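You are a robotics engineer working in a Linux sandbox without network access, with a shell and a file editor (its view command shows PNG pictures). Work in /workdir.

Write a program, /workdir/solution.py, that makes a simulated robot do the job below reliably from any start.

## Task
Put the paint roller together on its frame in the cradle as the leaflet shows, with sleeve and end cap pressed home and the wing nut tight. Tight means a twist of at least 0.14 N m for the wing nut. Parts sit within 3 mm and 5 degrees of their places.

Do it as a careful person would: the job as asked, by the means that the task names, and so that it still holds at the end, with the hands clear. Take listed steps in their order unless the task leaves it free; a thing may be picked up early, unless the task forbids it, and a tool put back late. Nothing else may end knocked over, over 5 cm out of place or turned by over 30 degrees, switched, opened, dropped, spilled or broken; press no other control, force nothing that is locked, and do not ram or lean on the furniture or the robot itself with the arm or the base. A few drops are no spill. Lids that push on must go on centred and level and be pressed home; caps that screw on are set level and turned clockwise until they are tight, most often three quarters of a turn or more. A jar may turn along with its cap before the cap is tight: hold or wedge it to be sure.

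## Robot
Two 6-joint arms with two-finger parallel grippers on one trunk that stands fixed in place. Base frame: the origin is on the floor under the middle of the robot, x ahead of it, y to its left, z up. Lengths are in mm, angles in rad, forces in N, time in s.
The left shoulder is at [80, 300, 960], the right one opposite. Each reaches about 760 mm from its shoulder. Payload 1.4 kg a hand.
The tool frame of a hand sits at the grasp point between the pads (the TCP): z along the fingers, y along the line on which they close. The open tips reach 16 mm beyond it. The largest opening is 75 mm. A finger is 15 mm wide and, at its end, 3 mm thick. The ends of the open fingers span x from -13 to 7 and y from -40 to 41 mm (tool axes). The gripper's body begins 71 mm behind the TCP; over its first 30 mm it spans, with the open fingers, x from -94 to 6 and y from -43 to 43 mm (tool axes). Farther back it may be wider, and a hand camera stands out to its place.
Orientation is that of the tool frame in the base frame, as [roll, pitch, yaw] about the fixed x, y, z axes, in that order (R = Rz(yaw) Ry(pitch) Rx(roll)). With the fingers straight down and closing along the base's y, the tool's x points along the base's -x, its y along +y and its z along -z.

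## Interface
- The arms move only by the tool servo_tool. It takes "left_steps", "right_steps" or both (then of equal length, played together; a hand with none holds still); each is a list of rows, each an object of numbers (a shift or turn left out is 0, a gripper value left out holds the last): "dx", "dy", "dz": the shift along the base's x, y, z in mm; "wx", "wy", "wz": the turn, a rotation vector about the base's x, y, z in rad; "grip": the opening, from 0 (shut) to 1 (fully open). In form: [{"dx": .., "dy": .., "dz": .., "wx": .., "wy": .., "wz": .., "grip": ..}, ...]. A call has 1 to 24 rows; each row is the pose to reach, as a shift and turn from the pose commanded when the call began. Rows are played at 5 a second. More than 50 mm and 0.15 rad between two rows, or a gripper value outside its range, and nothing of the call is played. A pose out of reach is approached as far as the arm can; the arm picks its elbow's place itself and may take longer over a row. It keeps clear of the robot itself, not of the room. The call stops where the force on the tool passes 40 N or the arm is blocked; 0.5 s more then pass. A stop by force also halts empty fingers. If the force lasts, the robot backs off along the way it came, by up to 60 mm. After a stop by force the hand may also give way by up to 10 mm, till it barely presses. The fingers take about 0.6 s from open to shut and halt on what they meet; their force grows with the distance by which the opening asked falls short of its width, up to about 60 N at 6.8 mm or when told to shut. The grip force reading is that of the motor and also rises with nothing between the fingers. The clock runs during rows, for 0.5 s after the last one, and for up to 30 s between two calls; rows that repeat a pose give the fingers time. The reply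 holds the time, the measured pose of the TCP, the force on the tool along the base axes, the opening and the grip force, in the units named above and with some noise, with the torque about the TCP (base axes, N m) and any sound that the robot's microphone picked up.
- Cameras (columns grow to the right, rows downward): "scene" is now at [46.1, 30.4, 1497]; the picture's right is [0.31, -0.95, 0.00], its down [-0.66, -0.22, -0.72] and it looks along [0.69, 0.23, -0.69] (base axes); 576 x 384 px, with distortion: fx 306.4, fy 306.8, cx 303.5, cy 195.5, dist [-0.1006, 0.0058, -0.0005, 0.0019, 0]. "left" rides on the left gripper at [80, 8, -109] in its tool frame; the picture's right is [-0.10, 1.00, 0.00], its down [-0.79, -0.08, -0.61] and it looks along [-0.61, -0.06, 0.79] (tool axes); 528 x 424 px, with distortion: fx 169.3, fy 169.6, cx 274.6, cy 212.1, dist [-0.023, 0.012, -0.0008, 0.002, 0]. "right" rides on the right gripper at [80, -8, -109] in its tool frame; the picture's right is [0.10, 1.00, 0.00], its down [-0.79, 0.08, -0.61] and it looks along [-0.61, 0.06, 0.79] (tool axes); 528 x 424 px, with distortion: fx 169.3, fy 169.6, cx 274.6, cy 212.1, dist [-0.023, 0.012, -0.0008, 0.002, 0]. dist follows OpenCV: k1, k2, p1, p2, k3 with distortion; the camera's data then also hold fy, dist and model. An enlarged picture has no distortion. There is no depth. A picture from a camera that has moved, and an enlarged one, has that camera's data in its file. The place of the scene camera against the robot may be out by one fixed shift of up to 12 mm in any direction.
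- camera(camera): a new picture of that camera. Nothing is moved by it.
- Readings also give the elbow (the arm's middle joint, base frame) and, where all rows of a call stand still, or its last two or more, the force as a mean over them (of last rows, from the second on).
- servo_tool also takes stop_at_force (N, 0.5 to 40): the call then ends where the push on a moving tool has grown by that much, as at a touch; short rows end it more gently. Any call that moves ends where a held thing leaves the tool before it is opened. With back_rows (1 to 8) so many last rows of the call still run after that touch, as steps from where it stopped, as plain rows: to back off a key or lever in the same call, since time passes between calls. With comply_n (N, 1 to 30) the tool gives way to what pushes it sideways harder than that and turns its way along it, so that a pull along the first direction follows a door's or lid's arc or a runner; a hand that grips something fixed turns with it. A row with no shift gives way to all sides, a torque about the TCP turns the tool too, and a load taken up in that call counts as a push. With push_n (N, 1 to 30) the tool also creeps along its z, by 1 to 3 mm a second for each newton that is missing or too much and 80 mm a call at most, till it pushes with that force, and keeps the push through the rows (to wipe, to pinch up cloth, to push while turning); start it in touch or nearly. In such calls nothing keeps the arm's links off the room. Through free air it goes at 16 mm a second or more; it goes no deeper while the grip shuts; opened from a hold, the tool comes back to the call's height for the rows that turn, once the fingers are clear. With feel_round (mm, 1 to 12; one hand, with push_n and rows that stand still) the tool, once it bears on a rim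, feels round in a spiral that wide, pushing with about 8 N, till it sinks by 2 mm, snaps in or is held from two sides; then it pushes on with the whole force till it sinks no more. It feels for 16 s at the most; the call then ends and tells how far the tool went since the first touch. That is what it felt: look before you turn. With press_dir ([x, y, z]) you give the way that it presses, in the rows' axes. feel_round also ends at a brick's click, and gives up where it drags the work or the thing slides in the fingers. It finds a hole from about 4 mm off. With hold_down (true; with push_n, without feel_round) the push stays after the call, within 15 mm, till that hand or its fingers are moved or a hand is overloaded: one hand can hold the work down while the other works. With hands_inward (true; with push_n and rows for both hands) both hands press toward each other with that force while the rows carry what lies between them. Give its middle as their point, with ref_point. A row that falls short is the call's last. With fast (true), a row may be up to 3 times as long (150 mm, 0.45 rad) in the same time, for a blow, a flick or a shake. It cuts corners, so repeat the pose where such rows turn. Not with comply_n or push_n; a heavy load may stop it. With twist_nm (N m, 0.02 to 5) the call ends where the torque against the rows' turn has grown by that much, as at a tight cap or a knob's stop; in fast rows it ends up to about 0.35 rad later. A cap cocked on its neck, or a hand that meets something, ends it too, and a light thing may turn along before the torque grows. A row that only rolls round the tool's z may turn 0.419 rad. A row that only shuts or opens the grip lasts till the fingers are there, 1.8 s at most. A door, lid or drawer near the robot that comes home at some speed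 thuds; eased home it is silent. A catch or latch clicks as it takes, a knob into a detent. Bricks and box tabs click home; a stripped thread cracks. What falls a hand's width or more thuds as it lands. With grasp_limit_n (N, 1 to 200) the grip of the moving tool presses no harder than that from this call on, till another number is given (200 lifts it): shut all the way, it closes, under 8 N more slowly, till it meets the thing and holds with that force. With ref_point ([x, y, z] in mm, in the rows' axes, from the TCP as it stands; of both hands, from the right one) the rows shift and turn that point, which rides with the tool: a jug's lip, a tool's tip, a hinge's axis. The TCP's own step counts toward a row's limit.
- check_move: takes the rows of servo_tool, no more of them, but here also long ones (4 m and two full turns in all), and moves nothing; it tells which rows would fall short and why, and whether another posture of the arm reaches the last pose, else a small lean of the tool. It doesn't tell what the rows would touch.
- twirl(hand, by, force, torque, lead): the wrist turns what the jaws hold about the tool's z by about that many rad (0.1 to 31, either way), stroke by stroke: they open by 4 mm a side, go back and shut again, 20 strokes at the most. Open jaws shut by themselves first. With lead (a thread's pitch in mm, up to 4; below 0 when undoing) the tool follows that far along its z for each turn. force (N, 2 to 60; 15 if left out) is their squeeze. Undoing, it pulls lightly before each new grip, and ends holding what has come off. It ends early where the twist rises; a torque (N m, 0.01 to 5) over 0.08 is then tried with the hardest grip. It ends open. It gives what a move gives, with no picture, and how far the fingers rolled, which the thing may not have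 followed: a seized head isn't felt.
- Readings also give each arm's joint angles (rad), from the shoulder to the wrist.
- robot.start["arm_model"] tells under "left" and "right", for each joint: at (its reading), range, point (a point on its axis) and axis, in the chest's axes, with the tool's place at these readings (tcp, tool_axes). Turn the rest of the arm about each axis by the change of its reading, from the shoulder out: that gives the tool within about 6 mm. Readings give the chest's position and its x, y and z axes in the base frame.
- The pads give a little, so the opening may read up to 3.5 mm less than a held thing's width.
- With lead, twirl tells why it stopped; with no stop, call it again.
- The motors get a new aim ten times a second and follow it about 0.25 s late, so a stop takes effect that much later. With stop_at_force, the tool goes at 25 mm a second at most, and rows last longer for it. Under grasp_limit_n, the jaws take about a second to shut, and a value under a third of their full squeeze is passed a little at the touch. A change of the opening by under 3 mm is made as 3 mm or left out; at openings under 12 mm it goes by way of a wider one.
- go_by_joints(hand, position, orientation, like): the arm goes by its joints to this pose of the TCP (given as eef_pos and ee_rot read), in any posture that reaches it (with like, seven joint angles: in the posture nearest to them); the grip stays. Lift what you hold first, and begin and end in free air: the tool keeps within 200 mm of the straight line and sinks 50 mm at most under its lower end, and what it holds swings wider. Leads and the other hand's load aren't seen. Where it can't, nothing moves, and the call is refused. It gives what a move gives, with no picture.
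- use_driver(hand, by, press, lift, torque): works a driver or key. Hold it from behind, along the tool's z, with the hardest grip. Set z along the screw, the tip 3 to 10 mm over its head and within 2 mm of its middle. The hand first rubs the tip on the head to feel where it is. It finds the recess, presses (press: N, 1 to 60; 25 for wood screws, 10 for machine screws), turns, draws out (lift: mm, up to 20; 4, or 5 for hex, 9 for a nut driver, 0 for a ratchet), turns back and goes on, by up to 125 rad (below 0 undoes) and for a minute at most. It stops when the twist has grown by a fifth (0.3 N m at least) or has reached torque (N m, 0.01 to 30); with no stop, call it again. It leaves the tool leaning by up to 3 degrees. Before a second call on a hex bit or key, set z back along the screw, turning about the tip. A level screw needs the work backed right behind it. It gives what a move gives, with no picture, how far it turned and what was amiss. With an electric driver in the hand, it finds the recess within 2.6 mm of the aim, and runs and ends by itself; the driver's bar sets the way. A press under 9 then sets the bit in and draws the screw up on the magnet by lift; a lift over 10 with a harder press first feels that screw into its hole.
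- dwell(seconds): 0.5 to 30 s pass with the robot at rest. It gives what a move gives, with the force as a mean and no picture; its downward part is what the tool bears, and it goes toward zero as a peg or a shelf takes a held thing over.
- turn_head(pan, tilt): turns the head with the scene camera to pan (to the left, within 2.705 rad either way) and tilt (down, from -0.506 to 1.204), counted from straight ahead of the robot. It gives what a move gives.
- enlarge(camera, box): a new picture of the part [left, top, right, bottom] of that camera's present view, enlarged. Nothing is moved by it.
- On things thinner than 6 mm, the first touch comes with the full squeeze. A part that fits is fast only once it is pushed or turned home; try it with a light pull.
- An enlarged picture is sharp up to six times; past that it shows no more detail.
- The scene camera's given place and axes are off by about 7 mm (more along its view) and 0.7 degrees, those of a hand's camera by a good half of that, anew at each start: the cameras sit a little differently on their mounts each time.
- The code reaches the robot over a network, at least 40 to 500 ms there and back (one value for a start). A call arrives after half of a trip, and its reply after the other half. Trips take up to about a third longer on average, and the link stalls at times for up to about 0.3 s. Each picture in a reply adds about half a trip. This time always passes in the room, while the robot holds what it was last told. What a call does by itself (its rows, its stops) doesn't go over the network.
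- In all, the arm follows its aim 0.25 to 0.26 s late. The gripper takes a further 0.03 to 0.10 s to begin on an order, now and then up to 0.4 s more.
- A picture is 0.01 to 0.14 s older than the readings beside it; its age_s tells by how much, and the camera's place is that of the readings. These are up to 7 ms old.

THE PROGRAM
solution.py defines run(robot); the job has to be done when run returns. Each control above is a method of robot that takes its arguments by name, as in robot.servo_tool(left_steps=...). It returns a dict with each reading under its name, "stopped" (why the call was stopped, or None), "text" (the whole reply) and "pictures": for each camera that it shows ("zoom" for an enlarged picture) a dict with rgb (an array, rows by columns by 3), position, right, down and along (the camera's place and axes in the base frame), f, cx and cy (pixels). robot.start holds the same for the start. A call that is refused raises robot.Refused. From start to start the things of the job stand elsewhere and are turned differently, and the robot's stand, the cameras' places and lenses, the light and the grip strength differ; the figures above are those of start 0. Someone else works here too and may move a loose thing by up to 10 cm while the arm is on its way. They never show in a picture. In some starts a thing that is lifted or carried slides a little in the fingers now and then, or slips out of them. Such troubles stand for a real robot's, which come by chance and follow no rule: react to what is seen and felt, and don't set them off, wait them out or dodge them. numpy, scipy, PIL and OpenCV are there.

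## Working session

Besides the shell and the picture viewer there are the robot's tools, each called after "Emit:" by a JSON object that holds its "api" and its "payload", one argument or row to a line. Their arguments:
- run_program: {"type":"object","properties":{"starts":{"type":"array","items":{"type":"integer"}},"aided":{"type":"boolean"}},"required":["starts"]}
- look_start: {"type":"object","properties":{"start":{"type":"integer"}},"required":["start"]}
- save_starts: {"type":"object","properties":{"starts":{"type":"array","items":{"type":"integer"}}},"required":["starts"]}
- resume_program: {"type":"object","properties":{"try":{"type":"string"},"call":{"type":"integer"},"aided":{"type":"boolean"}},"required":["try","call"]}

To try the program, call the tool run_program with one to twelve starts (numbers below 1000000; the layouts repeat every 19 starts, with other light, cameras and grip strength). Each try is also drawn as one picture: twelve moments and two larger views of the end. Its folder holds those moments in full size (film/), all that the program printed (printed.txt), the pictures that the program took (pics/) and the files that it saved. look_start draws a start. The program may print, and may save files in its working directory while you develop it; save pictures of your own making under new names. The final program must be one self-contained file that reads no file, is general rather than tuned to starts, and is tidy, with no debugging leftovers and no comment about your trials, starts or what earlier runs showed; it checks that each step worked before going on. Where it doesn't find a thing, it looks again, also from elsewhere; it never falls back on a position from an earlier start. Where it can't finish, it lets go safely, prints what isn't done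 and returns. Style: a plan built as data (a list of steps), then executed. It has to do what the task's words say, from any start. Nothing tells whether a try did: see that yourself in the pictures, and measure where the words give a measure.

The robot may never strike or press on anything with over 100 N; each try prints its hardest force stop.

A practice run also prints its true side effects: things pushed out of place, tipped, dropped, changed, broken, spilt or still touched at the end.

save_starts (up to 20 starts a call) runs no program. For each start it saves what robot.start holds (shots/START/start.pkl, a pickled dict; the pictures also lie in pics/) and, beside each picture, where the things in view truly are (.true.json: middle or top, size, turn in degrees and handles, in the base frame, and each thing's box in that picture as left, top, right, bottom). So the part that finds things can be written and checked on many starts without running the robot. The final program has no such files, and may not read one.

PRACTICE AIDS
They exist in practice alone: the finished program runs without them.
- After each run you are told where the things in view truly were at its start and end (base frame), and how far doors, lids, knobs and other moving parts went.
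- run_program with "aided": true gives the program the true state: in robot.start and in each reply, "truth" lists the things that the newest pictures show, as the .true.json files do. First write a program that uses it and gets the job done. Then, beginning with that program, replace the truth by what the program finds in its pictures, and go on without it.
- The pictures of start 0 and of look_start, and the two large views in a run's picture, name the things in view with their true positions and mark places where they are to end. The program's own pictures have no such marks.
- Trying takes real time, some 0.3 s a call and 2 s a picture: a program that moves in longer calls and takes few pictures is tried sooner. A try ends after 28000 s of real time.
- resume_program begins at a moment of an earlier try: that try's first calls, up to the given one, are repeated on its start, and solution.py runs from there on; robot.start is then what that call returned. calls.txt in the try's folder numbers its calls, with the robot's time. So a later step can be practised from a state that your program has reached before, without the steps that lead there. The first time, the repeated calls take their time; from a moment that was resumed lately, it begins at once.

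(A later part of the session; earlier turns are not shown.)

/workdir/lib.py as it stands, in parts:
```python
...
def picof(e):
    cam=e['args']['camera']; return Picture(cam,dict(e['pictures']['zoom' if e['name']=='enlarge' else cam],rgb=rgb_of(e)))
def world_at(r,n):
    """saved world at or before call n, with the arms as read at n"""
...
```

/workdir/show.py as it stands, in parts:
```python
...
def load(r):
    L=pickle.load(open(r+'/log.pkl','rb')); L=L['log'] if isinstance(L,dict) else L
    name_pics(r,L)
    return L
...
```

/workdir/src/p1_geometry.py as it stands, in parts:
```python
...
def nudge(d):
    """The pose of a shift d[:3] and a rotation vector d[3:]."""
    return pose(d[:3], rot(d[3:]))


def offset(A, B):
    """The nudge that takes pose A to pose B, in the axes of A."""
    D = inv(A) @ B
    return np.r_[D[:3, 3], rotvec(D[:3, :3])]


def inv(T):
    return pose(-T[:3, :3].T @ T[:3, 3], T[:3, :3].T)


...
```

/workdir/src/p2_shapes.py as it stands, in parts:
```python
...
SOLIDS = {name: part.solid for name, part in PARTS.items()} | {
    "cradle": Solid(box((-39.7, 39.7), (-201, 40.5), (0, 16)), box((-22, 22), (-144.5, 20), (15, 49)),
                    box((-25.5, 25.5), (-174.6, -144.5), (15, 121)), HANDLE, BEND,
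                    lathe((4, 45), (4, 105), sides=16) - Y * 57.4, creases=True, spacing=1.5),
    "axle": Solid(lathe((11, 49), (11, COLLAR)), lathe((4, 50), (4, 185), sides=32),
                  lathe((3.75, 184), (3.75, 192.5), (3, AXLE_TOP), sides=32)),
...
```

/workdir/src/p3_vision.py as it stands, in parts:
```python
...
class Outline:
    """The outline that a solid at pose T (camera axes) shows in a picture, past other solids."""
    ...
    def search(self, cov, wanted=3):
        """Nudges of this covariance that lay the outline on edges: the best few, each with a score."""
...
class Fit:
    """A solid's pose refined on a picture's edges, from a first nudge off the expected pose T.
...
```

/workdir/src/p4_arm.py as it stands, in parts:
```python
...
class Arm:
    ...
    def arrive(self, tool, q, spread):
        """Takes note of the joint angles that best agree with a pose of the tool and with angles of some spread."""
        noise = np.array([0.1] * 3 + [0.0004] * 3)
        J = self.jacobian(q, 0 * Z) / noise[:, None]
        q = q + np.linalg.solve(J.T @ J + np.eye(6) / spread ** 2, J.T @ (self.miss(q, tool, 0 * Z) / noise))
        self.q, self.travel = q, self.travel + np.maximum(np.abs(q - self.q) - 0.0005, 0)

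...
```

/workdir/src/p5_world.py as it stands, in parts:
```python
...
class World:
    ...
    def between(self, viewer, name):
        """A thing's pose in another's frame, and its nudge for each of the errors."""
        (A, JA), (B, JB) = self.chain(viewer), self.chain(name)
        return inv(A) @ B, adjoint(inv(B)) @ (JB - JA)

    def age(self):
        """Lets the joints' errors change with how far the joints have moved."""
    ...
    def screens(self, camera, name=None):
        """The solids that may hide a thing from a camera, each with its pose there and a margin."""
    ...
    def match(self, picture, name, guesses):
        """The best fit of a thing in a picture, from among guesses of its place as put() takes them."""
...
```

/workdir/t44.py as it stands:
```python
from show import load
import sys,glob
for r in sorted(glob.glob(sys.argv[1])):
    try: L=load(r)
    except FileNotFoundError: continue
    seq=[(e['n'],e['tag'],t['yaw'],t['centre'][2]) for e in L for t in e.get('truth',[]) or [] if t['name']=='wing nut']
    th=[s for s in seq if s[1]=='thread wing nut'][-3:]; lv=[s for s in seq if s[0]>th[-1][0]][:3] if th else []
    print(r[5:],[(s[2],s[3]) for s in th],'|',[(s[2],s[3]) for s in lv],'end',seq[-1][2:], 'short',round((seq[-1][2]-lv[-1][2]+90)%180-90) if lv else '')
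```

Emit:
{"api": "run_program", "payload": {
  "starts": [128,108,147,127,133,134,136,137,138,139,142,148],
  "aided": true
}}

```text
start 128: the program ran to its end; ended at 1252 s after 728 calls; force stops 0; side effects: none; picture: runs/053_start128/film.png
truly, at the start (base frame, mm): roller hub middle [389.0, 49.0, 752.0], turned 48.0 degrees; spacer tube middle [642.0, -48.0, 776.0], turned -101.0 degrees; brass bush middle [438.0, -251.0, 744.0], turned -134.0 degrees; roller sleeve middle [611.0, 156.0, 768.0], turned 36.0 degrees; roller end cap middle [494.0, 254.0, 753.0], turned -12.0 degrees; wing nut middle [508.0, 24.0, 749.0], turned 96.0 degrees; roller frame middle [560.0, -57.0, 846.0], turned -90.0 degrees; paint stirring stick middle [448.0, -640.0, 912.0], turned -93.0 degrees; desk fan speed dial middle [687.0, -542.0, 957.0], turned to 0.0 degrees (shut 0.0, open 120.0); top left paint counter drawer middle [576.0, -660.0, 779.0], slid to 0.0 (shut 0.0, open 475.0); desk fan middle [753.0, -518.0, 1109.0], turned -70.0 degrees
truly, at the end (base frame, mm): roller hub middle [560.0, 46.0, 805.0], turned 52.0 degrees; spacer tube middle [560.0, 45.0, 853.0], turned -61.0 degrees; brass bush middle [560.0, 46.0, 920.0], turned -109.0 degrees; roller sleeve middle [560.0, 46.0, 853.0], turned -139.0 degrees; roller end cap middle [560.0, 46.0, 902.0], turned -48.0 degrees; wing nut middle [560.0, 45.0, 936.0], turned 65.0 degrees; paint stirring stick middle [448.0, -640.0, 912.0], turned -93.0 degrees; roller frame middle [560.0, -57.0, 846.0], turned -90.0 degrees
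truly, parts that move: desk fan speed dial turns from 0 (shut) to 120 (open) degrees: 0 at the start, 0 to 0 on the way, 0 at the end; top left paint counter drawer slides from 0 (shut) to 475 (open) mm: 0 at the start, 0 to 0 on the way, 0 at the end; second left paint counter drawer slides from 0 (shut) to 475 (open) mm: 0 at the start, 0 to 0 on the way, 0 at the end
The roller is assembled and its wing nut is tight.
calls 728 pics 263 clock 1249.3 real 1545

start 108: the program ran to its end; ended at 1241 s after 766 calls; force stops 0; side effects: none; picture: runs/053_start108/film.png
truly, at the start (base frame, mm): roller hub middle [324.0, -154.0, 752.0], turned 106.0 degrees; spacer tube middle [589.0, 93.0, 776.0], turned -59.0 degrees; brass bush middle [413.0, -57.0, 744.0], turned 25.0 degrees; roller sleeve middle [461.0, 225.0, 768.0], turned -79.0 degrees; roller end cap middle [343.0, -35.0, 753.0], turned 61.0 degrees; wing nut middle [464.0, -387.0, 749.0], turned 142.0 degrees; roller frame middle [510.0, -157.0, 846.0], turned -90.0 degrees; desk fan speed dial middle [637.0, -642.0, 957.0], turned to 0.0 degrees (shut 0.0, open 120.0)
truly, at the end (base frame, mm): roller hub middle [510.0, -55.0, 805.0], turned 125.0 degrees; brass bush middle [510.0, -55.0, 920.0], turned -115.0 degrees; roller sleeve middle [510.0, -55.0, 853.0], turned 88.0 degrees; roller end cap middle [510.0, -55.0, 902.0], turned 84.0 degrees; wing nut middle [510.0, -55.0, 936.0], turned 53.0 degrees; roller frame middle [510.0, -157.0, 846.0], turned -90.0 degrees
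truly, parts that move: desk fan speed dial turns from 0 (shut) to 120 (open) degrees: 0 at the start, 0 to 0 on the way, 0 at the end; top left paint counter drawer slides from 0 (shut) to 475 (open) mm: 0 at the start, 0 to 0 on the way, 0 at the end; second left paint counter drawer slides from 0 (shut) to 475 (open) mm: 0 at the start, 0 to 0 on the way, 0 at the end; desk fan vanes turns from 0 (shut) to 180 (open) degrees: 0 at the start, 0 to 0 on the way, 0 at the end
find_top: stopped in row 9 (left hand): the held thing left the tool; the commanded pose is now the measured one
mount: stopped in row 7 (left hand): the held thing left the tool; the commanded pose is now the measured one
mount: stopped in row 6 (left hand): the held thing left the tool; the commanded pose is now the measured one
The roller is assembled and its wing nut is tight.
calls 766 pics 267 clock 1239.4 real 1557

start 147: the program ran to its end; ended at 1135 s after 705 calls; force stops 0; side effects: none; picture: runs/053_start147/film.png
truly, at the start (base frame, mm): roller hub middle [389.0, 49.0, 752.0], turned 48.0 degrees; spacer tube middle [642.0, -48.0, 776.0], turned -101.0 degrees; brass bush middle [438.0, -251.0, 744.0], turned -134.0 degrees; roller sleeve middle [611.0, 156.0, 768.0], turned 36.0 degrees; roller end cap middle [494.0, 254.0, 753.0], turned -12.0 degrees; wing nut middle [508.0, 24.0, 749.0], turned 96.0 degrees; roller frame middle [560.0, -57.0, 846.0], turned -90.0 degrees; paint stirring stick middle [448.0, -640.0, 912.0], turned -93.0 degrees; desk fan speed dial middle [687.0, -542.0, 957.0], turned to 0.0 degrees (shut 0.0, open 120.0); top left paint counter drawer middle [576.0, -660.0, 779.0], slid to 0.0 (shut 0.0, open 475.0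); desk fan middle [753.0, -518.0, 1109.0], turned -70.0 degrees
truly, at the end (base frame, mm): roller hub middle [560.0, 45.0, 805.0], turned 64.0 degrees; spacer tube middle [560.0, 45.0, 853.0], turned -24.0 degrees; brass bush middle [560.0, 45.0, 920.0], turned -101.0 degrees; roller sleeve middle [560.0, 45.0, 853.0], turned -134.0 degrees; roller end cap middle [560.0, 45.0, 902.0], turned -23.0 degrees; wing nut middle [560.0, 45.0, 936.0], turned 64.0 degrees; paint stirring stick middle [448.0, -640.0, 912.0], turned -93.0 degrees; roller frame middle [560.0, -57.0, 846.0], turned -90.0 degrees
truly, parts that move: desk fan speed dial turns from 0 (shut) to 120 (open) degrees: 0 at the start, 0 to 0 on the way, 0 at the end; top left paint counter drawer slides from 0 (shut) to 475 (open) mm: 0 at the start, 0 to 0 on the way, 0 at the end
The roller is assembled and its wing nut is tight.
calls 705 pics 241 clock 1132.8 real 1465

start 127: the program ran to its end; ended at 1259 s after 754 calls; force stops 0; side effects: none; picture: runs/053_start127/film.png
truly, at the start (base frame, mm): roller hub middle [324.0, -154.0, 752.0], turned 106.0 degrees; spacer tube middle [589.0, 93.0, 776.0], turned -59.0 degrees; brass bush middle [413.0, -57.0, 744.0], turned 25.0 degrees; roller sleeve middle [461.0, 225.0, 768.0], turned -79.0 degrees; roller end cap middle [343.0, -35.0, 753.0], turned 61.0 degrees; wing nut middle [464.0, -387.0, 749.0], turned 142.0 degrees; roller frame middle [510.0, -157.0, 846.0], turned -90.0 degrees; desk fan speed dial middle [637.0, -642.0, 957.0], turned to 0.0 degrees (shut 0.0, open 120.0)
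truly, at the end (base frame, mm): roller hub middle [510.0, -54.0, 805.0], turned 128.0 degrees; brass bush middle [510.0, -54.0, 920.0], turned 14.0 degrees; roller sleeve middle [510.0, -54.0, 853.0], turned 134.0 degrees; roller end cap middle [510.0, -54.0, 902.0], turned 61.0 degrees; wing nut middle [510.0, -55.0, 936.0], turned 55.0 degrees; roller frame middle [510.0, -157.0, 846.0], turned -90.0 degrees
truly, parts that move: desk fan speed dial turns from 0 (shut) to 120 (open) degrees: 0 at the start, 0 to 0 on the way, 0 at the end; top left paint counter drawer slides from 0 (shut) to 475 (open) mm: 0 at the start, 0 to 0 on the way, 0 at the end; second left paint counter drawer slides from 0 (shut) to 475 (open) mm: 0 at the start, 0 to 0 on the way, 0 at the end; desk fan vanes turns from 0 (shut) to 180 (open) degrees: 0 at the start, 0 to 0 on the way, 0 at the end
The roller is assembled and its wing nut is tight.
calls 754 pics 267 clock 1256.7 real 1573

start 133: the program ran to its end; ended at 1125 s after 695 calls; force stops 0; side effects: none; picture: runs/053_start133/film.png
truly, at the start (base frame, mm): roller hub middle [463.0, -45.0, 752.0], turned -159.0 degrees; spacer tube middle [452.0, 207.0, 776.0], turned 96.0 degrees; brass bush middle [500.0, -109.0, 744.0], turned 44.0 degrees; roller sleeve middle [603.0, 357.0, 768.0], turned 129.0 degrees; roller end cap middle [505.0, 101.0, 753.0], turned -31.0 degrees; wing nut middle [597.0, -27.0, 749.0], turned 149.0 degrees; paint stirring stick middle [548.0, -590.0, 912.0], turned -93.0 degrees; roller frame middle [660.0, -7.0, 846.0], turned -90.0 degrees
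truly, at the end (base frame, mm): roller hub middle [660.0, 95.0, 805.0], turned -141.0 degrees; spacer tube middle [660.0, 96.0, 853.0], turned 89.0 degrees; brass bush middle [660.0, 95.0, 920.0], turned 61.0 degrees; roller sleeve middle [660.0, 95.0, 853.0], turned 83.0 degrees; roller end cap middle [660.0, 95.0, 902.0], turned -107.0 degrees; wing nut middle [660.0, 95.0, 936.0], turned 126.0 degrees; paint stirring stick middle [548.0, -590.0, 912.0], turned -93.0 degrees
find_top: the sleeve isn't where it was
The roller is assembled and its wing nut is tight.
calls 695 pics 239 clock 1123.2 real 1479

start 134: the program ran to its end; ended at 1208 s after 686 calls; force stops 0; side effects: none; picture: runs/053_start134/film.png
truly, at the start (base frame, mm): roller hub middle [501.0, 89.0, 752.0], turned 46.0 degrees; spacer tube middle [515.0, 360.0, 776.0], turned 132.0 degrees; brass bush middle [498.0, -17.0, 744.0], turned 103.0 degrees; roller sleeve middle [475.0, 237.0, 768.0], turned 65.0 degrees; roller end cap middle [539.0, -135.0, 753.0], turned -18.0 degrees; wing nut middle [384.0, -145.0, 749.0], turned 72.0 degrees; paint stirring stick middle [498.0, -590.0, 912.0], turned -93.0 degrees; roller frame middle [610.0, -7.0, 846.0], turned -90.0 degrees; paint roller leaflet middle [779.0, 137.0, 873.0], turned -92.0 degrees
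truly, at the end (base frame, mm): roller hub middle [610.0, 95.0, 805.0], turned 55.0 degrees; spacer tube middle [610.0, 95.0, 853.0], turned 96.0 degrees; brass bush middle [610.0, 95.0, 920.0], turned 123.0 degrees; roller sleeve middle [610.0, 95.0, 853.0], turned 60.0 degrees; roller end cap middle [610.0, 95.0, 902.0], turned -4.0 degrees; wing nut middle [610.0, 95.0, 936.0], turned 125.0 degrees; paint stirring stick middle [498.0, -590.0, 912.0], turned -93.0 degrees
truly, parts that move: desk fan speed dial turns from 0 (shut) to 120 (open) degrees: 0 at the start, 0 to 0 on the way, 0 at the end
calibrate: the left camera doesn't see the cradle
find_top: the end cap isn't where it was
The roller is assembled and its wing nut is tight.
calls 686 pics 239 clock 1205.6 real 1407

start 136: the program ran to its end; ended at 1228 s after 674 calls; force stops 0; side effects: none; picture: runs/053_start136/film.png
truly, at the start (base frame, mm): roller hub middle [508.0, 154.0, 752.0], turned -104.0 degrees; spacer tube middle [478.0, 230.0, 776.0], turned -55.0 degrees; brass bush middle [495.0, -22.0, 744.0], turned 39.0 degrees; roller sleeve middle [620.0, 377.0, 768.0], turned 106.0 degrees; roller end cap middle [553.0, 252.0, 753.0], turned -20.0 degrees; wing nut middle [453.0, 65.0, 749.0], turned -125.0 degrees; paint stirring stick middle [498.0, -590.0, 912.0], turned -93.0 degrees; roller frame middle [610.0, -7.0, 846.0], turned -90.0 degrees; paint roller leaflet middle [795.0, 90.0, 873.0], turned -93.0 degrees
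truly, at the end (base frame, mm): roller hub middle [610.0, 96.0, 805.0], turned -138.0 degrees; spacer tube middle [610.0, 96.0, 853.0], turned -69.0 degrees; brass bush middle [610.0, 96.0, 920.0], turned 53.0 degrees; roller sleeve middle [610.0, 96.0, 853.0], turned -139.0 degrees; roller end cap middle [610.0, 96.0, 902.0], turned -32.0 degrees; wing nut middle [610.0, 95.0, 936.0], turned 126.0 degrees; paint stirring stick middle [498.0, -590.0, 912.0], turned -93.0 degrees
truly, parts that move: desk fan speed dial turns from 0 (shut) to 120 (open) degrees: 0 at the start, 0 to 0 on the way, 0 at the end
The roller is assembled and its wing nut is tight.
calls 674 pics 233 clock 1224.8 real 1438

start 137: the program ran to its end; ended at 1187 s after 722 calls; force stops 0; side effects: none; picture: runs/053_start137/film.png
truly, at the start (base frame, mm): roller hub middle [407.0, 146.0, 752.0], turned 66.0 degrees; spacer tube middle [540.0, 285.0, 776.0], turned -116.0 degrees; brass bush middle [415.0, -44.0, 744.0], turned -29.0 degrees; roller sleeve middle [401.0, 276.0, 768.0], turned -174.0 degrees; roller end cap middle [388.0, -121.0, 753.0], turned 49.0 degrees; wing nut middle [460.0, -130.0, 749.0], turned -175.0 degrees; roller frame middle [560.0, 43.0, 846.0], turned -90.0 degrees; paint stirring stick middle [448.0, -540.0, 912.0], turned -93.0 degrees; desk fan speed dial middle [687.0, -442.0, 957.0], turned to 0.0 degrees (shut 0.0, open 120.0); top left paint counter drawer middle [576.0, -560.0, 779.0], slid to 0.0 (shut 0.0, open 475.0); desk fan middle [753.0, -418.0, 1109.0], turned -70.0 degrees; paint roller leaflet middle [772.0, 64.0, 873.0], turned -89.0 degrees
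truly, at the end (base frame, mm): roller hub middle [560.0, 145.0, 805.0], turned 64.0 degrees; spacer tube middle [560.0, 145.0, 853.0], turned -131.0 degrees; brass bush middle [560.0, 145.0, 921.0], turned -8.0 degrees; roller sleeve middle [560.0, 145.0, 853.0], turned -117.0 degrees; roller end cap middle [560.0, 145.0, 903.0], turned 83.0 degrees; wing nut middle [560.0, 145.0, 936.0], turned 130.0 degrees; paint stirring stick middle [448.0, -540.0, 912.0], turned -93.0 degrees
truly, parts that move: desk fan speed dial turns from 0 (shut) to 120 (open) degrees: 0 at the start, 0 to 0 on the way, 0 at the end; top left paint counter drawer slides from 0 (shut) to 475 (open) mm: 0 at the start, 0 to 0 on the way, 0 at the end; desk fan vanes turns from 0 (shut) to 180 (open) degrees: 0 at the start, 0 to 0 on the way, 0 at the end
The roller is assembled and its wing nut is tight.
calls 722 pics 237 clock 1184.7 real 1571

start 138: the program ran to its end; ended at 1332 s after 876 calls; force stops 0; side effects: none; picture: runs/053_start138/film.png
truly, at the start (base frame, mm): roller hub middle [542.0, 243.0, 752.0], turned -74.0 degrees; spacer tube middle [555.0, 123.0, 776.0], turned -132.0 degrees; brass bush middle [493.0, -376.0, 744.0], turned 124.0 degrees; roller sleeve middle [690.0, -32.0, 768.0], turned 166.0 degrees; roller end cap middle [478.0, -168.0, 753.0], turned -143.0 degrees; wing nut middle [508.0, -291.0, 749.0], turned 107.0 degrees; roller frame middle [610.0, -157.0, 846.0], turned -90.0 degrees
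truly, at the end (base frame, mm): roller hub middle [610.0, -54.0, 805.0], turned -117.0 degrees; brass bush middle [610.0, -54.0, 921.0], turned 160.0 degrees; roller sleeve middle [610.0, -54.0, 853.0], turned 176.0 degrees; roller end cap middle [610.0, -54.0, 903.0], turned -143.0 degrees; wing nut middle [610.0, -55.0, 936.0], turned 53.0 degrees; roller frame middle [610.0, -157.0, 846.0], turned -90.0 degrees
truly, parts that move: desk fan speed dial turns from 0 (shut) to 120 (open) degrees: 0 at the start, 0 to 0 on the way, 0 at the end; top left paint counter drawer slides from 0 (shut) to 475 (open) mm: 0 at the start, 0 to 0 on the way, 0 at the end; second left paint counter drawer slides from 0 (shut) to 475 (open) mm: 0 at the start, 0 to 0 on the way, 0 at the end
find_top: the fingers missed the sleeve
The roller is assembled and its wing nut is tight.
calls 876 pics 277 clock 1330.3 real 1673

start 139: the program ran to its end; ended at 1148 s after 699 calls; force stops 0; side effects: none; picture: runs/053_start139/film.png
truly, at the start (base frame, mm): roller hub middle [554.0, 176.0, 752.0], turned 119.0 degrees; spacer tube middle [442.0, 204.0, 776.0], turned -82.0 degrees; brass bush middle [414.0, -190.0, 744.0], turned -79.0 degrees; roller sleeve middle [458.0, 338.0, 768.0], turned -130.0 degrees; roller end cap middle [468.0, -127.0, 753.0], turned -61.0 degrees; wing nut middle [461.0, 150.0, 749.0], turned -88.0 degrees; roller frame middle [560.0, -57.0, 846.0], turned -90.0 degrees; desk fan speed dial middle [687.0, -542.0, 957.0], turned to 0.0 degrees (shut 0.0, open 120.0); top left paint counter drawer middle [576.0, -660.0, 779.0], slid to 0.0 (shut 0.0, open 475.0); paint roller leaflet middle [756.0, 76.0, 873.0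], turned -97.0 degrees; desk fan middle [753.0, -518.0, 1109.0], turned -70.0 degrees
truly, at the end (base frame, mm): roller hub middle [560.0, 45.0, 805.0], turned 78.0 degrees; spacer tube middle [560.0, 45.0, 853.0], turned -98.0 degrees; brass bush middle [560.0, 45.0, 920.0], turned -59.0 degrees; roller sleeve middle [560.0, 45.0, 853.0], turned -16.0 degrees; roller end cap middle [560.0, 45.0, 902.0], turned -27.0 degrees; wing nut middle [560.0, 45.0, 936.0], turned 60.0 degrees; paint stirring stick middle [448.0, -640.0, 912.0], turned -93.0 degrees; roller frame middle [560.0, -57.0, 846.0], turned -90.0 degrees
truly, parts that move: desk fan speed dial turns from 0 (shut) to 120 (open) degrees: 0 at the start, 0 to 0 on the way, 0 at the end; top left paint counter drawer slides from 0 (shut) to 475 (open) mm: 0 at the start, 0 to 0 on the way, 0 at the end
find_top: the sleeve isn't where it was
The roller is assembled and its wing nut is tight.
calls 699 pics 239 clock 1146.2 real 1416

start 142: the program ran to its end; ended at 1334 s after 722 calls; force stops 0; side effects: none; picture: runs/053_start142/film.png
truly, at the start (base frame, mm): roller hub middle [459.0, 145.0, 752.0], turned -13.0 degrees; spacer tube middle [456.0, 203.0, 776.0], turned 14.0 degrees; brass bush middle [436.0, -111.0, 744.0], turned -87.0 degrees; roller sleeve middle [493.0, 303.0, 768.0], turned 6.0 degrees; roller end cap middle [502.0, -79.0, 753.0], turned 72.0 degrees; wing nut middle [511.0, 27.0, 749.0], turned -76.0 degrees; paint stirring stick middle [498.0, -540.0, 912.0], turned -93.0 degrees; roller frame middle [610.0, 43.0, 846.0], turned -90.0 degrees; top left paint counter drawer middle [626.0, -560.0, 779.0], slid to 0.0 (shut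 0.0, open 475.0); paint roller leaflet middle [830.0, 264.0, 873.0], turned -86.0 degrees
truly, at the end (base frame, mm): roller hub middle [610.0, 146.0, 805.0], turned -57.0 degrees; spacer tube middle [610.0, 145.0, 853.0], turned 10.0 degrees; brass bush middle [610.0, 145.0, 921.0], turned -52.0 degrees; roller sleeve middle [610.0, 146.0, 853.0], turned 172.0 degrees; roller end cap middle [611.0, 145.0, 903.0], turned 103.0 degrees; wing nut middle [610.0, 145.0, 936.0], turned 75.0 degrees; paint stirring stick middle [498.0, -540.0, 912.0], turned -93.0 degrees
truly, parts that move: top left paint counter drawer slides from 0 (shut) to 475 (open) mm: 0 at the start, 0 to 0 on the way, 0 at the end; desk fan speed dial turns from 0 (shut) to 120 (open) degrees: 0 at the start, 0 to 0 on the way, 0 at the end
The roller is assembled and its wing nut is tight.
calls 722 pics 247 clock 1331.0 real 1687

start 148: the program ran to its end; ended at 1247 s after 819 calls; force stops 0; side effects: none; picture: runs/053_start148/film.png
truly, at the start (base frame, mm): roller hub middle [504.0, 219.0, 752.0], turned -134.0 degrees; spacer tube middle [500.0, -2.0, 776.0], turned 77.0 degrees; brass bush middle [491.0, -214.0, 744.0], turned -156.0 degrees; roller sleeve middle [505.0, 100.0, 768.0], turned 154.0 degrees; roller end cap middle [484.0, -127.0, 753.0], turned 61.0 degrees; wing nut middle [515.0, -57.0, 749.0], turned -169.0 degrees; roller frame middle [610.0, -157.0, 846.0], turned -90.0 degrees
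truly, at the end (base frame, mm): roller hub middle [610.0, -54.0, 805.0], turned -166.0 degrees; spacer tube middle [610.0, -54.0, 853.0], turned 73.0 degrees; brass bush middle [610.0, -54.0, 921.0], turned -145.0 degrees; roller sleeve middle [610.0, -54.0, 853.0], turned -121.0 degrees; roller end cap middle [610.0, -54.0, 903.0], turned 57.0 degrees; wing nut middle [610.0, -55.0, 936.0], turned 110.0 degrees; roller frame middle [610.0, -157.0, 846.0], turned -90.0 degrees
truly, parts that move: desk fan speed dial turns from 0 (shut) to 120 (open) degrees: 0 at the start, 0 to 0 on the way, 0 at the end; desk fan vanes turns from 0 (shut) to 180 (open) degrees: 0 at the start, 0 to 0 on the way, 0 at the end
mount: the hub isn't where it was
The roller is assembled and its wing nut is tight.
calls 819 pics 268 clock 1245.0 real 1512
```

```bash
cd /workdir && python3 t44.py 'runs/053_*'; for r in runs/053_*; do echo $r snaps $(grep -c -i snap $r/notes.txt) thuds $(grep -c -i thud $r/notes.txt); done; head -60 runs/053_start134/notes.txt | cut -c1-200
```

```text
053_start108 [(54.0, 943.0), (54.0, 943.0), (54.0, 943.0)] | [(54.0, 943.0), (54.0, 943.0), (54.0, 943.0)] end (53.0, 936.0) short -1
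053_start127 [(55.0, 943.0), (55.0, 943.0), (55.0, 943.0)] | [(55.0, 943.0), (55.0, 943.0), (55.0, 943.0)] end (55.0, 936.0) short 0
053_start128 [(65.0, 943.0), (65.0, 943.0), (65.0, 943.0)] | [(66.0, 943.0), (66.0, 943.0), (66.0, 943.0)] end (65.0, 936.0) short -1
053_start133 [(126.0, 943.0), (126.0, 943.0), (126.0, 943.0)] | [(126.0, 943.0), (126.0, 943.0), (126.0, 943.0)] end (126.0, 936.0) short 0
053_start134 [(125.0, 943.0), (125.0, 943.0), (125.0, 943.0)] | [(125.0, 943.0), (125.0, 943.0), (125.0, 943.0)] end (125.0, 936.0) short 0
053_start136 [(126.0, 943.0), (126.0, 943.0), (126.0, 943.0)] | [(126.0, 943.0), (126.0, 943.0), (126.0, 943.0)] end (126.0, 936.0) short 0
053_start137 [(130.0, 943.0), (130.0, 943.0), (130.0, 943.0)] | [(130.0, 943.0), (130.0, 943.0), (130.0, 943.0)] end (130.0, 936.0) short 0
053_start138 [(54.0, 943.0), (54.0, 943.0), (54.0, 943.0)] | [(54.0, 943.0), (54.0, 943.0), (54.0, 943.0)] end (53.0, 936.0) short -1
053_start139 [(60.0, 943.0), (60.0, 943.0), (60.0, 943.0)] | [(60.0, 943.0), (60.0, 943.0), (60.0, 943.0)] end (60.0, 936.0) short 0
053_start142 [(75.0, 943.0), (75.0, 943.0), (75.0, 943.0)] | [(75.0, 943.0), (75.0, 943.0), (75.0, 943.0)] end (75.0, 936.0) short 0
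053_start147 [(65.0, 943.0), (65.0, 943.0), (65.0, 943.0)] | [(65.0, 943.0), (65.0, 943.0), (65.0, 943.0)] end (64.0, 936.0) short -1
053_start148 [(110.0, 943.0), (110.0, 943.0), (110.0, 943.0)] | [(110.0, 943.0), (110.0, 943.0), (110.0, 943.0)] end (110.0, 936.0) short 0
runs/053_start108 snaps 2 thuds 2
runs/053_start127 snaps 2 thuds 0
runs/053_start128 snaps 2 thuds 0
runs/053_start133 snaps 2 thuds 0
runs/053_start134 snaps 2 thuds 0
runs/053_start136 snaps 2 thuds 0
runs/053_start137 snaps 2 thuds 0
runs/053_start138 snaps 2 thuds 0
runs/053_start139 snaps 2 thuds 0
runs/053_start142 snaps 2 thuds 0
runs/053_start147 snaps 2 thuds 0
runs/053_start148 snaps 2 thuds 0
[0 t0] > get_ready ()
[8 t10] > calibrate (left)
[11 t17]   unseen cradle left
[13 t23]   unseen cradle left
[15 t26]   unseen cradle left
[17 t30]   unseen cradle left
[18 t36] TROUBLE the left camera doesn't see the cradle
[18 t36] > recover ()
[18 t36] > calibrate (left)
[21 t41]   unseen cradle left
[23 t47]   unseen cradle left
[25 t50]   unseen cradle left
[28 t60] > calibrate (right)
[34 t76] > make_room ()
[34 t76] > survey ()
[42 t76]     ease = 0.55
[42 t76]     ease = 0.55
[42 t76]     ease = 0.54
[42 t76]     ease = 0.55
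[42 t76]     ease = 0.42
[42 t76]     ease = 0.39
[42 t76] > mount (hub)
[42 t76] > survey ()
[43 t76]     choose = (l/19.5/48,T[496.  96. 740.],None)
[43 t76] > pick (hub,l/19.5/48,T[496.  96. 740.])
[62 t135]    held [-1.13 -0.1   2.24 -0.21 -0.06  0.74] w 46.60
[62 t135] > thread (hub)
[68 t145]    at [ -3.46   0.23 222.75] lean [0.67 0.09] w 46.60
[71 t148]    at [ -1.12   0.72 205.78] lean [ 0.24 -0.11] w 46.60
[76 t154]    at [  1.16   1.46 196.61] lean [ 0.51 -0.77] w 46.60
[86 t166]    at [ -0.25   0.36 195.99] lean [ 0.69 -0.37] w 46.60
[89 t170]    at [ -0.2    0.44 177.7 ] lean [ 2.65 -0.97] w 46.60
[90 t177]     thread = (left,right)
[90 t177] > leave (hub)
[94 t181]     measure = -0.27
[94 t181] > mount (spacer tube)
[94 t181] > survey ()
[97 t192]     choose = (l/52/44,T[507. 369. 740.],None)
[97 t192] > pick (spacer tube,l/52/44,T[507. 369. 740.])
[112 t214]    held [-0.83  0.11  1.04  0.35  0.59 -0.09] w 21.10
[112 t214] > thread (spacer tube)
[118 t224]    at [ -2.72  -0.57 223.76] lean [-0.31  0.14] w 21.10
[121 t228]    at [ -1.58  -0.87 202.05] lean [ 0.21 -0.12] w 21.10
[130 t239]    at [  1.67   2.85 196.15] lean [-0.01 -1.32] w 21.10
[140 t251]    at [ -0.39  -0.49 196.33] lean [ 0.32 -0.29] w 21.10
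[143 t255]    at [ -0.35   0.26 176.72] lean [ 2.82 -0.86] w 21.10
[144 t261]     thread = (left,right)
[144 t261] > leave (spacer tube)
[148 t265]     measure = -0.01
[148 t265] > find_top ()
[148 t265] > stand (sleeve)
[148 t265] > survey ()
[151 t275] > survey ()
[152 t275]     choose = (l/60/136,T[422. 268. 768.],None)
[152 t275] > pick (sleeve,l/60/136,T[422. 268. 768.])
[168 t302]    held [ 0.99 -0.37  1.23  0.09 -0.41 -0.05] w 55.90
[168 t302] > set_down (sleeve,T[459. 117. 840.])
[180 t325] > survey ()
[183 t330] > survey ()
[184 t330]     choose = (r/24/44,T[ 536. -130.  740.],None)
```

View /workdir/runs/053_start128/film.png

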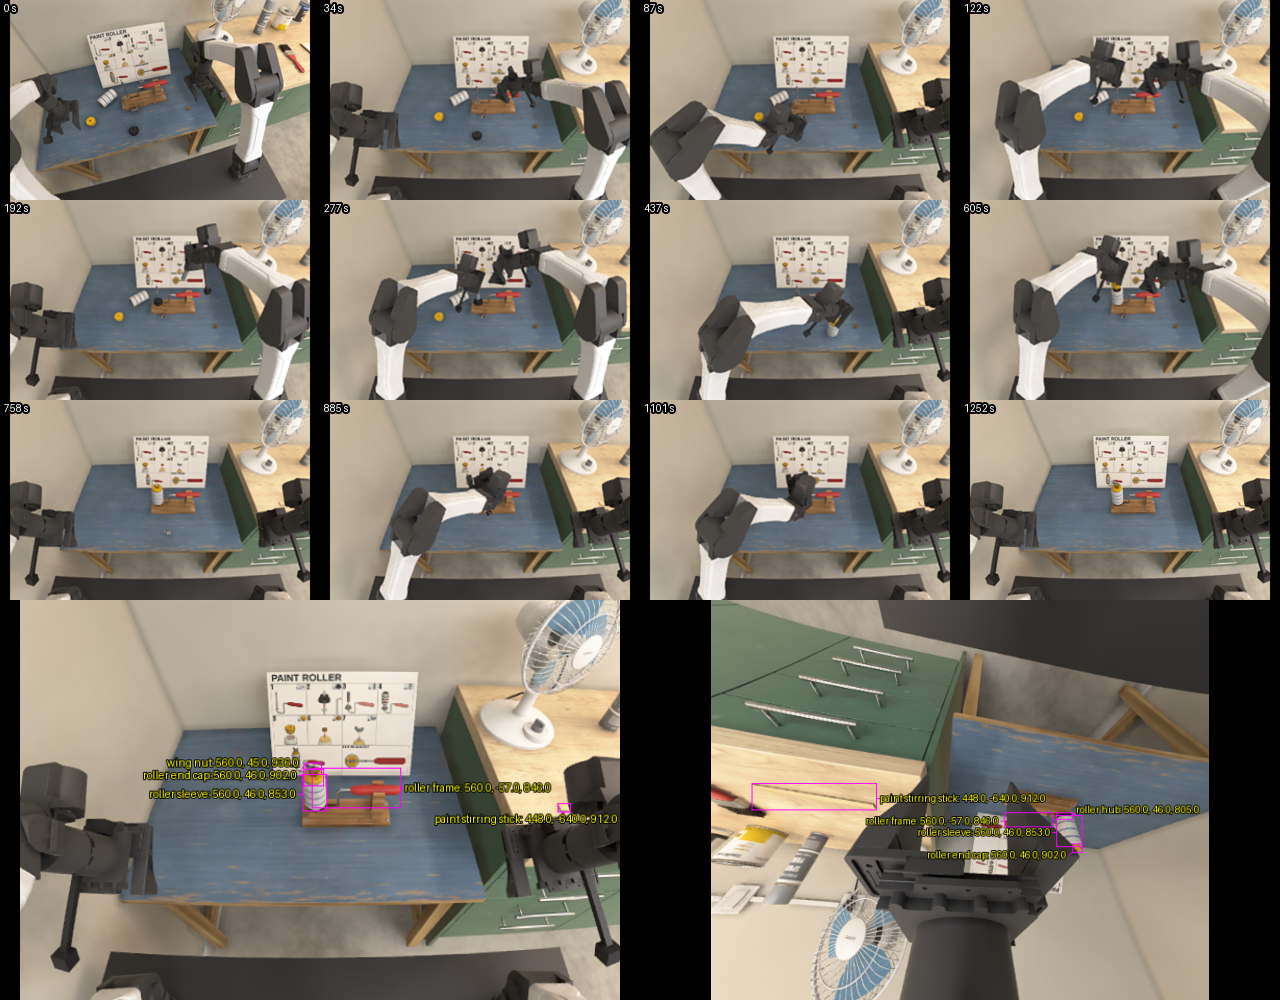

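```bash
cd /workdir && python3 show.py runs/053_start134 '8-30' v/m1.png 4 0.7; python3 - <<'E'
import pickle
D=pickle.load(open('/workdir/runs/053_start134/log.pkl','rb'))
for e in D['log'][:36]:
    if e.get('fits'): print(e['n'],e['args'].get('camera'),[(f['name'],round(float(f['merit']),2),round(float(f.get('support',0)),2)) for f in e['fits']])
E
grep -c "unseen cradle" runs/05[13]_*/notes.txt | tr '\n' ' '
```

```text
6 scene [('leaflet', 0.77, 0.79)]
7 scene [('cradle', 0.71, 0.74)]
8 scene [('cradle', 0.71, 0.71), ('axle', 0.84, 0.86)]
9 left [('left', 0.95, 0.96)]
11 left [('cradle', 0.26, 0.29)]
13 left [('cradle', 0.24, 0.27)]
15 left [('cradle', 0.29, 0.34)]
17 left [('cradle', 0.41, 0.44)]
19 left [('left', 0.93, 0.93)]
21 left [('cradle', 0.26, 0.29)]
23 left [('cradle', 0.45, 0.49)]
25 left [('cradle', 0.28, 0.32)]
27 left [('cradle', 0.51, 0.54), ('axle', 0.7, 0.75)]
29 right [('right', 0.93, 0.95)]
31 right [('cradle', 0.73, 0.74), ('axle', 0.72, 0.72)]
33 right [('cradle', 0.81, 0.81), ('axle', 0.82, 0.82)]
36 scene [('hub', 0.53, 0.58), ('spacer tube', 0.48, 0.49), ('sleeve', 0.87, 0.87), ('end cap', 0.47, 0.48), ('wing nut', 0.36, 0.4)]
runs/051_start77/notes.txt:3 runs/051_start78/notes.txt:1 runs/051_start79/notes.txt:0 runs/051_start81/notes.txt:0 runs/051_start82/notes.txt:0 runs/051_start84/notes.txt:0 runs/051_start85/notes.txt:0 runs/051_start87/notes.txt:0 runs/051_start88/notes.txt:0 runs/051_start90/notes.txt:0 runs/051_start91/notes.txt:0 runs/051_start94/notes.txt:0 runs/053_start108/notes.txt:0 runs/053_start127/notes.txt:0 runs/053_start128/notes.txt:1 runs/053_start133/notes.txt:0 runs/053_start134/notes.txt:7 runs/053_start136/notes.txt:0 runs/053_start137/notes.txt:0 runs/053_start138/notes.txt:0 runs/053_start139/notes.txt:0 runs/053_start142/notes.txt:0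 runs/053_start147/notes.txt:0 runs/053_start148/notes.txt:0 
```

View /workdir/v/m1.png

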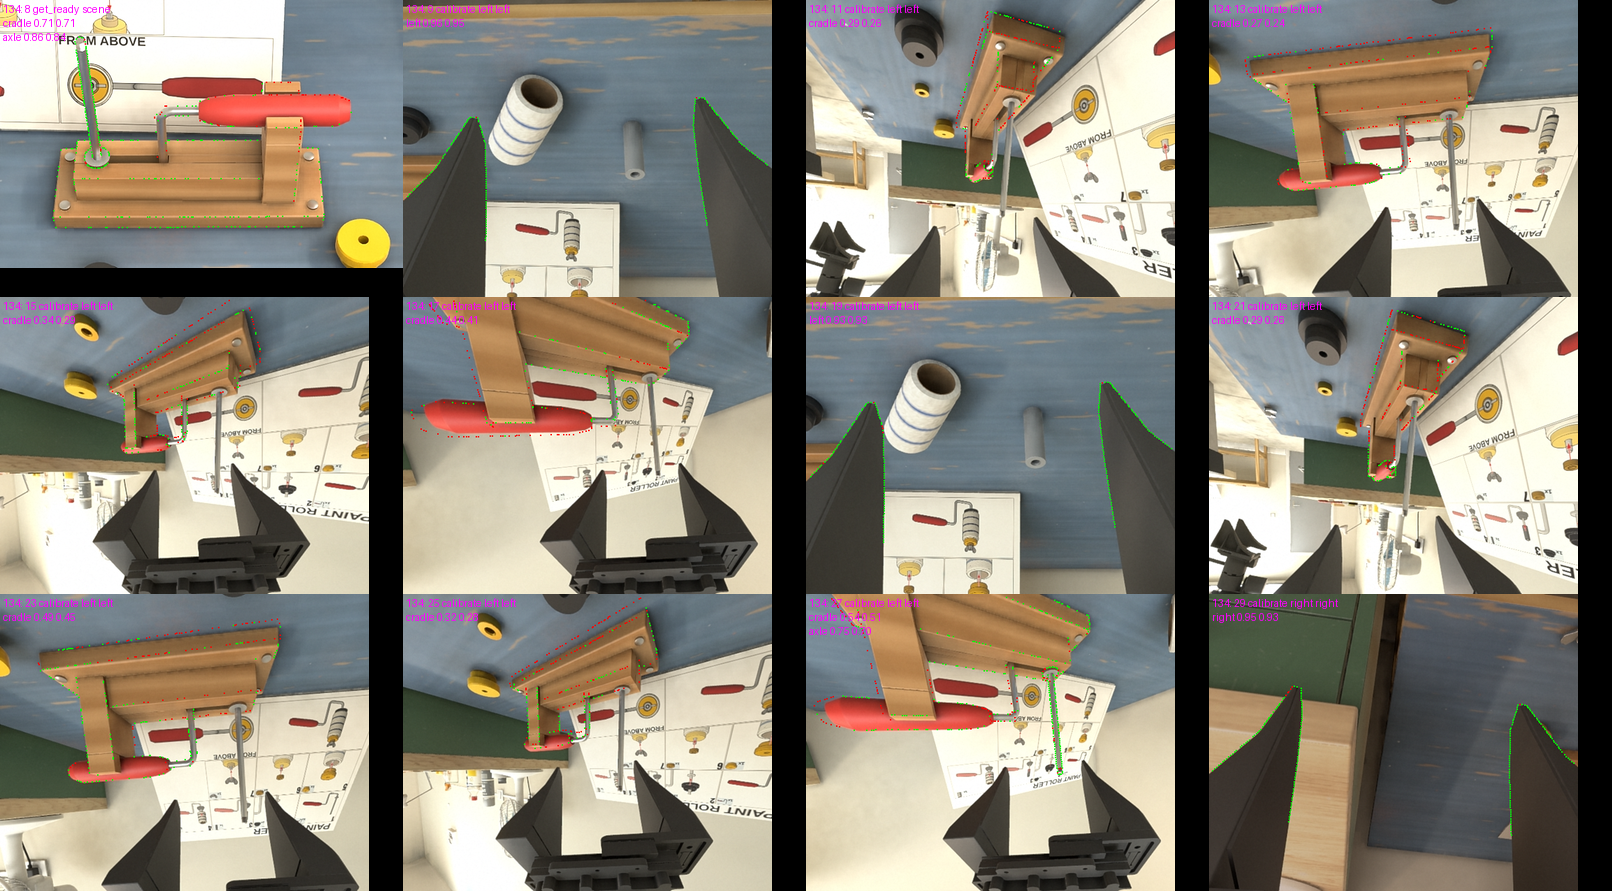

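```bash
cd /workdir && cat > t54.py <<'E'
from lib import *
def prep(r,n):
    w,D=world_at(r,n); e=[e for e in D['log'] if e['n']==n][0]; P=picof(e); cam=P.camera
    a=w.arms[cam]; a.arrive(P.reported@inv(w.mounts[cam]),a.q,0.001); w.age()
    return w,P
if __name__=='__main__':
  for n in (11,13,15,17,21,23,25,27):
    w,P=prep('053_start134',n)
    T,J=w.between('left camera','cradle'); cov=J@w.cov@J.T; others=w.screens('left','cradle'); S=SOLIDS['cradle']
    t0=time.time(); fit=w.match(P,'cradle',[None]); out=[(round(fit.merit,2),round(fit.surprise,1),round(time.time()-t0,1))]
    for share in (1,0.25,0.25):
        t0=time.time()
        B=T@nudge(fit.nudge); o=Outline(P,S,B,others,most=100)
        fs=[Fit(P,S,T,cov,others,offset(T,B@nudge(f))) for _,f in o.search(cov*share)]
        fit=max(fs+[fit],key=lambda f:f.merit); out.append((round(fit.merit,2),round(fit.surprise,1),round(time.time()-t0,1)))
    print(n,out,fit.nudge*[1,1,1,57,57,57],np.sqrt(np.diag(cov))*[1,1,1,57,57,57])
E
python3 t54.py
```

```text
11 [(np.float64(0.22), np.float64(7.8), 0.3), (np.float64(0.72), np.float64(11.0), 0.2), (np.float64(0.72), np.float64(11.0), 0.0), (np.float64(0.72), np.float64(11.0), 0.1)] [ 41.5  -21.06  16.85   1.97  -9.39  -2.37] [18.95 16.44 16.26  2.11  3.61  2.09]
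13 [(np.float64(0.28), np.float64(7.3), 0.3), (np.float64(0.67), np.float64(9.8), 0.2), (np.float64(0.67), np.float64(9.8), 0.1), (np.float64(0.67), np.float64(9.8), 0.1)] [ 22.42 -32.65  32.36   0.19  -5.79  -2.05] [15.33 20.27 17.73  2.99  2.6   2.48]
15 [(np.float64(0.25), np.float64(7.6), 0.3), (np.float64(0.8), np.float64(10.5), 0.1), (np.float64(0.81), np.float64(10.5), 0.0), (np.float64(0.81), np.float64(10.5), 0.0)] [ 32.54 -24.82  38.09   1.35  -8.32  -2.18] [17.37 17.84 19.44  2.42  3.09  2.53]
17 [(np.float64(0.73), np.float64(5.7), 0.3), (np.float64(0.74), np.float64(5.7), 0.2), (np.float64(0.75), np.float64(5.7), 0.1), (np.float64(0.76), np.float64(5.7), 0.1)] [ 12.67 -36.16  14.69  -0.79  -3.13  -1.78] [15.1  20.83 16.06  3.13  2.76  2.15]
21 [(np.float64(0.27), np.float64(7.1), 0.3), (np.float64(0.74), np.float64(10.9), 0.1), (np.float64(0.74), np.float64(10.9), 0.0), (np.float64(0.74), np.float64(10.9), 0.0)] [ 41.22 -17.64  13.5    1.93  -9.56  -2.22] [18.66 16.2  16.    2.1   3.63  2.07]
23 [(np.float64(0.35), np.float64(8.8), 0.3), (np.float64(0.7), np.float64(9.9), 0.2), (np.float64(0.7), np.float64(9.9), 0.1), (np.float64(0.7), np.float64(9.9), 0.1)] [ 18.89 -31.54  28.69   0.38  -5.73  -1.92] [14.99 20.06 17.55  2.98  2.61  2.48]
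25 [(np.float64(0.27), np.float64(8.8), 0.3), (np.float64(0.8), np.float64(10.9), 0.1), (np.float64(0.8), np.float64(10.7), 0.0), (np.float64(0.8), np.float64(10.7), 0.0)] [ 30.03 -22.33  34.68   1.47  -8.44  -2.08] [17.07 17.57 19.31  2.4   3.09  2.53]
27 [(np.float64(0.68), np.float64(6.0), 0.3), (np.float64(0.74), np.float64(5.9), 0.2), (np.float64(0.75), np.float64(6.1), 0.1), (np.float64(0.75), np.float64(6.0), 0.1)] [  9.33 -36.34  11.16  -0.53  -3.17  -1.56] [14.68 20.71 15.77  3.13  2.77  2.14]
```

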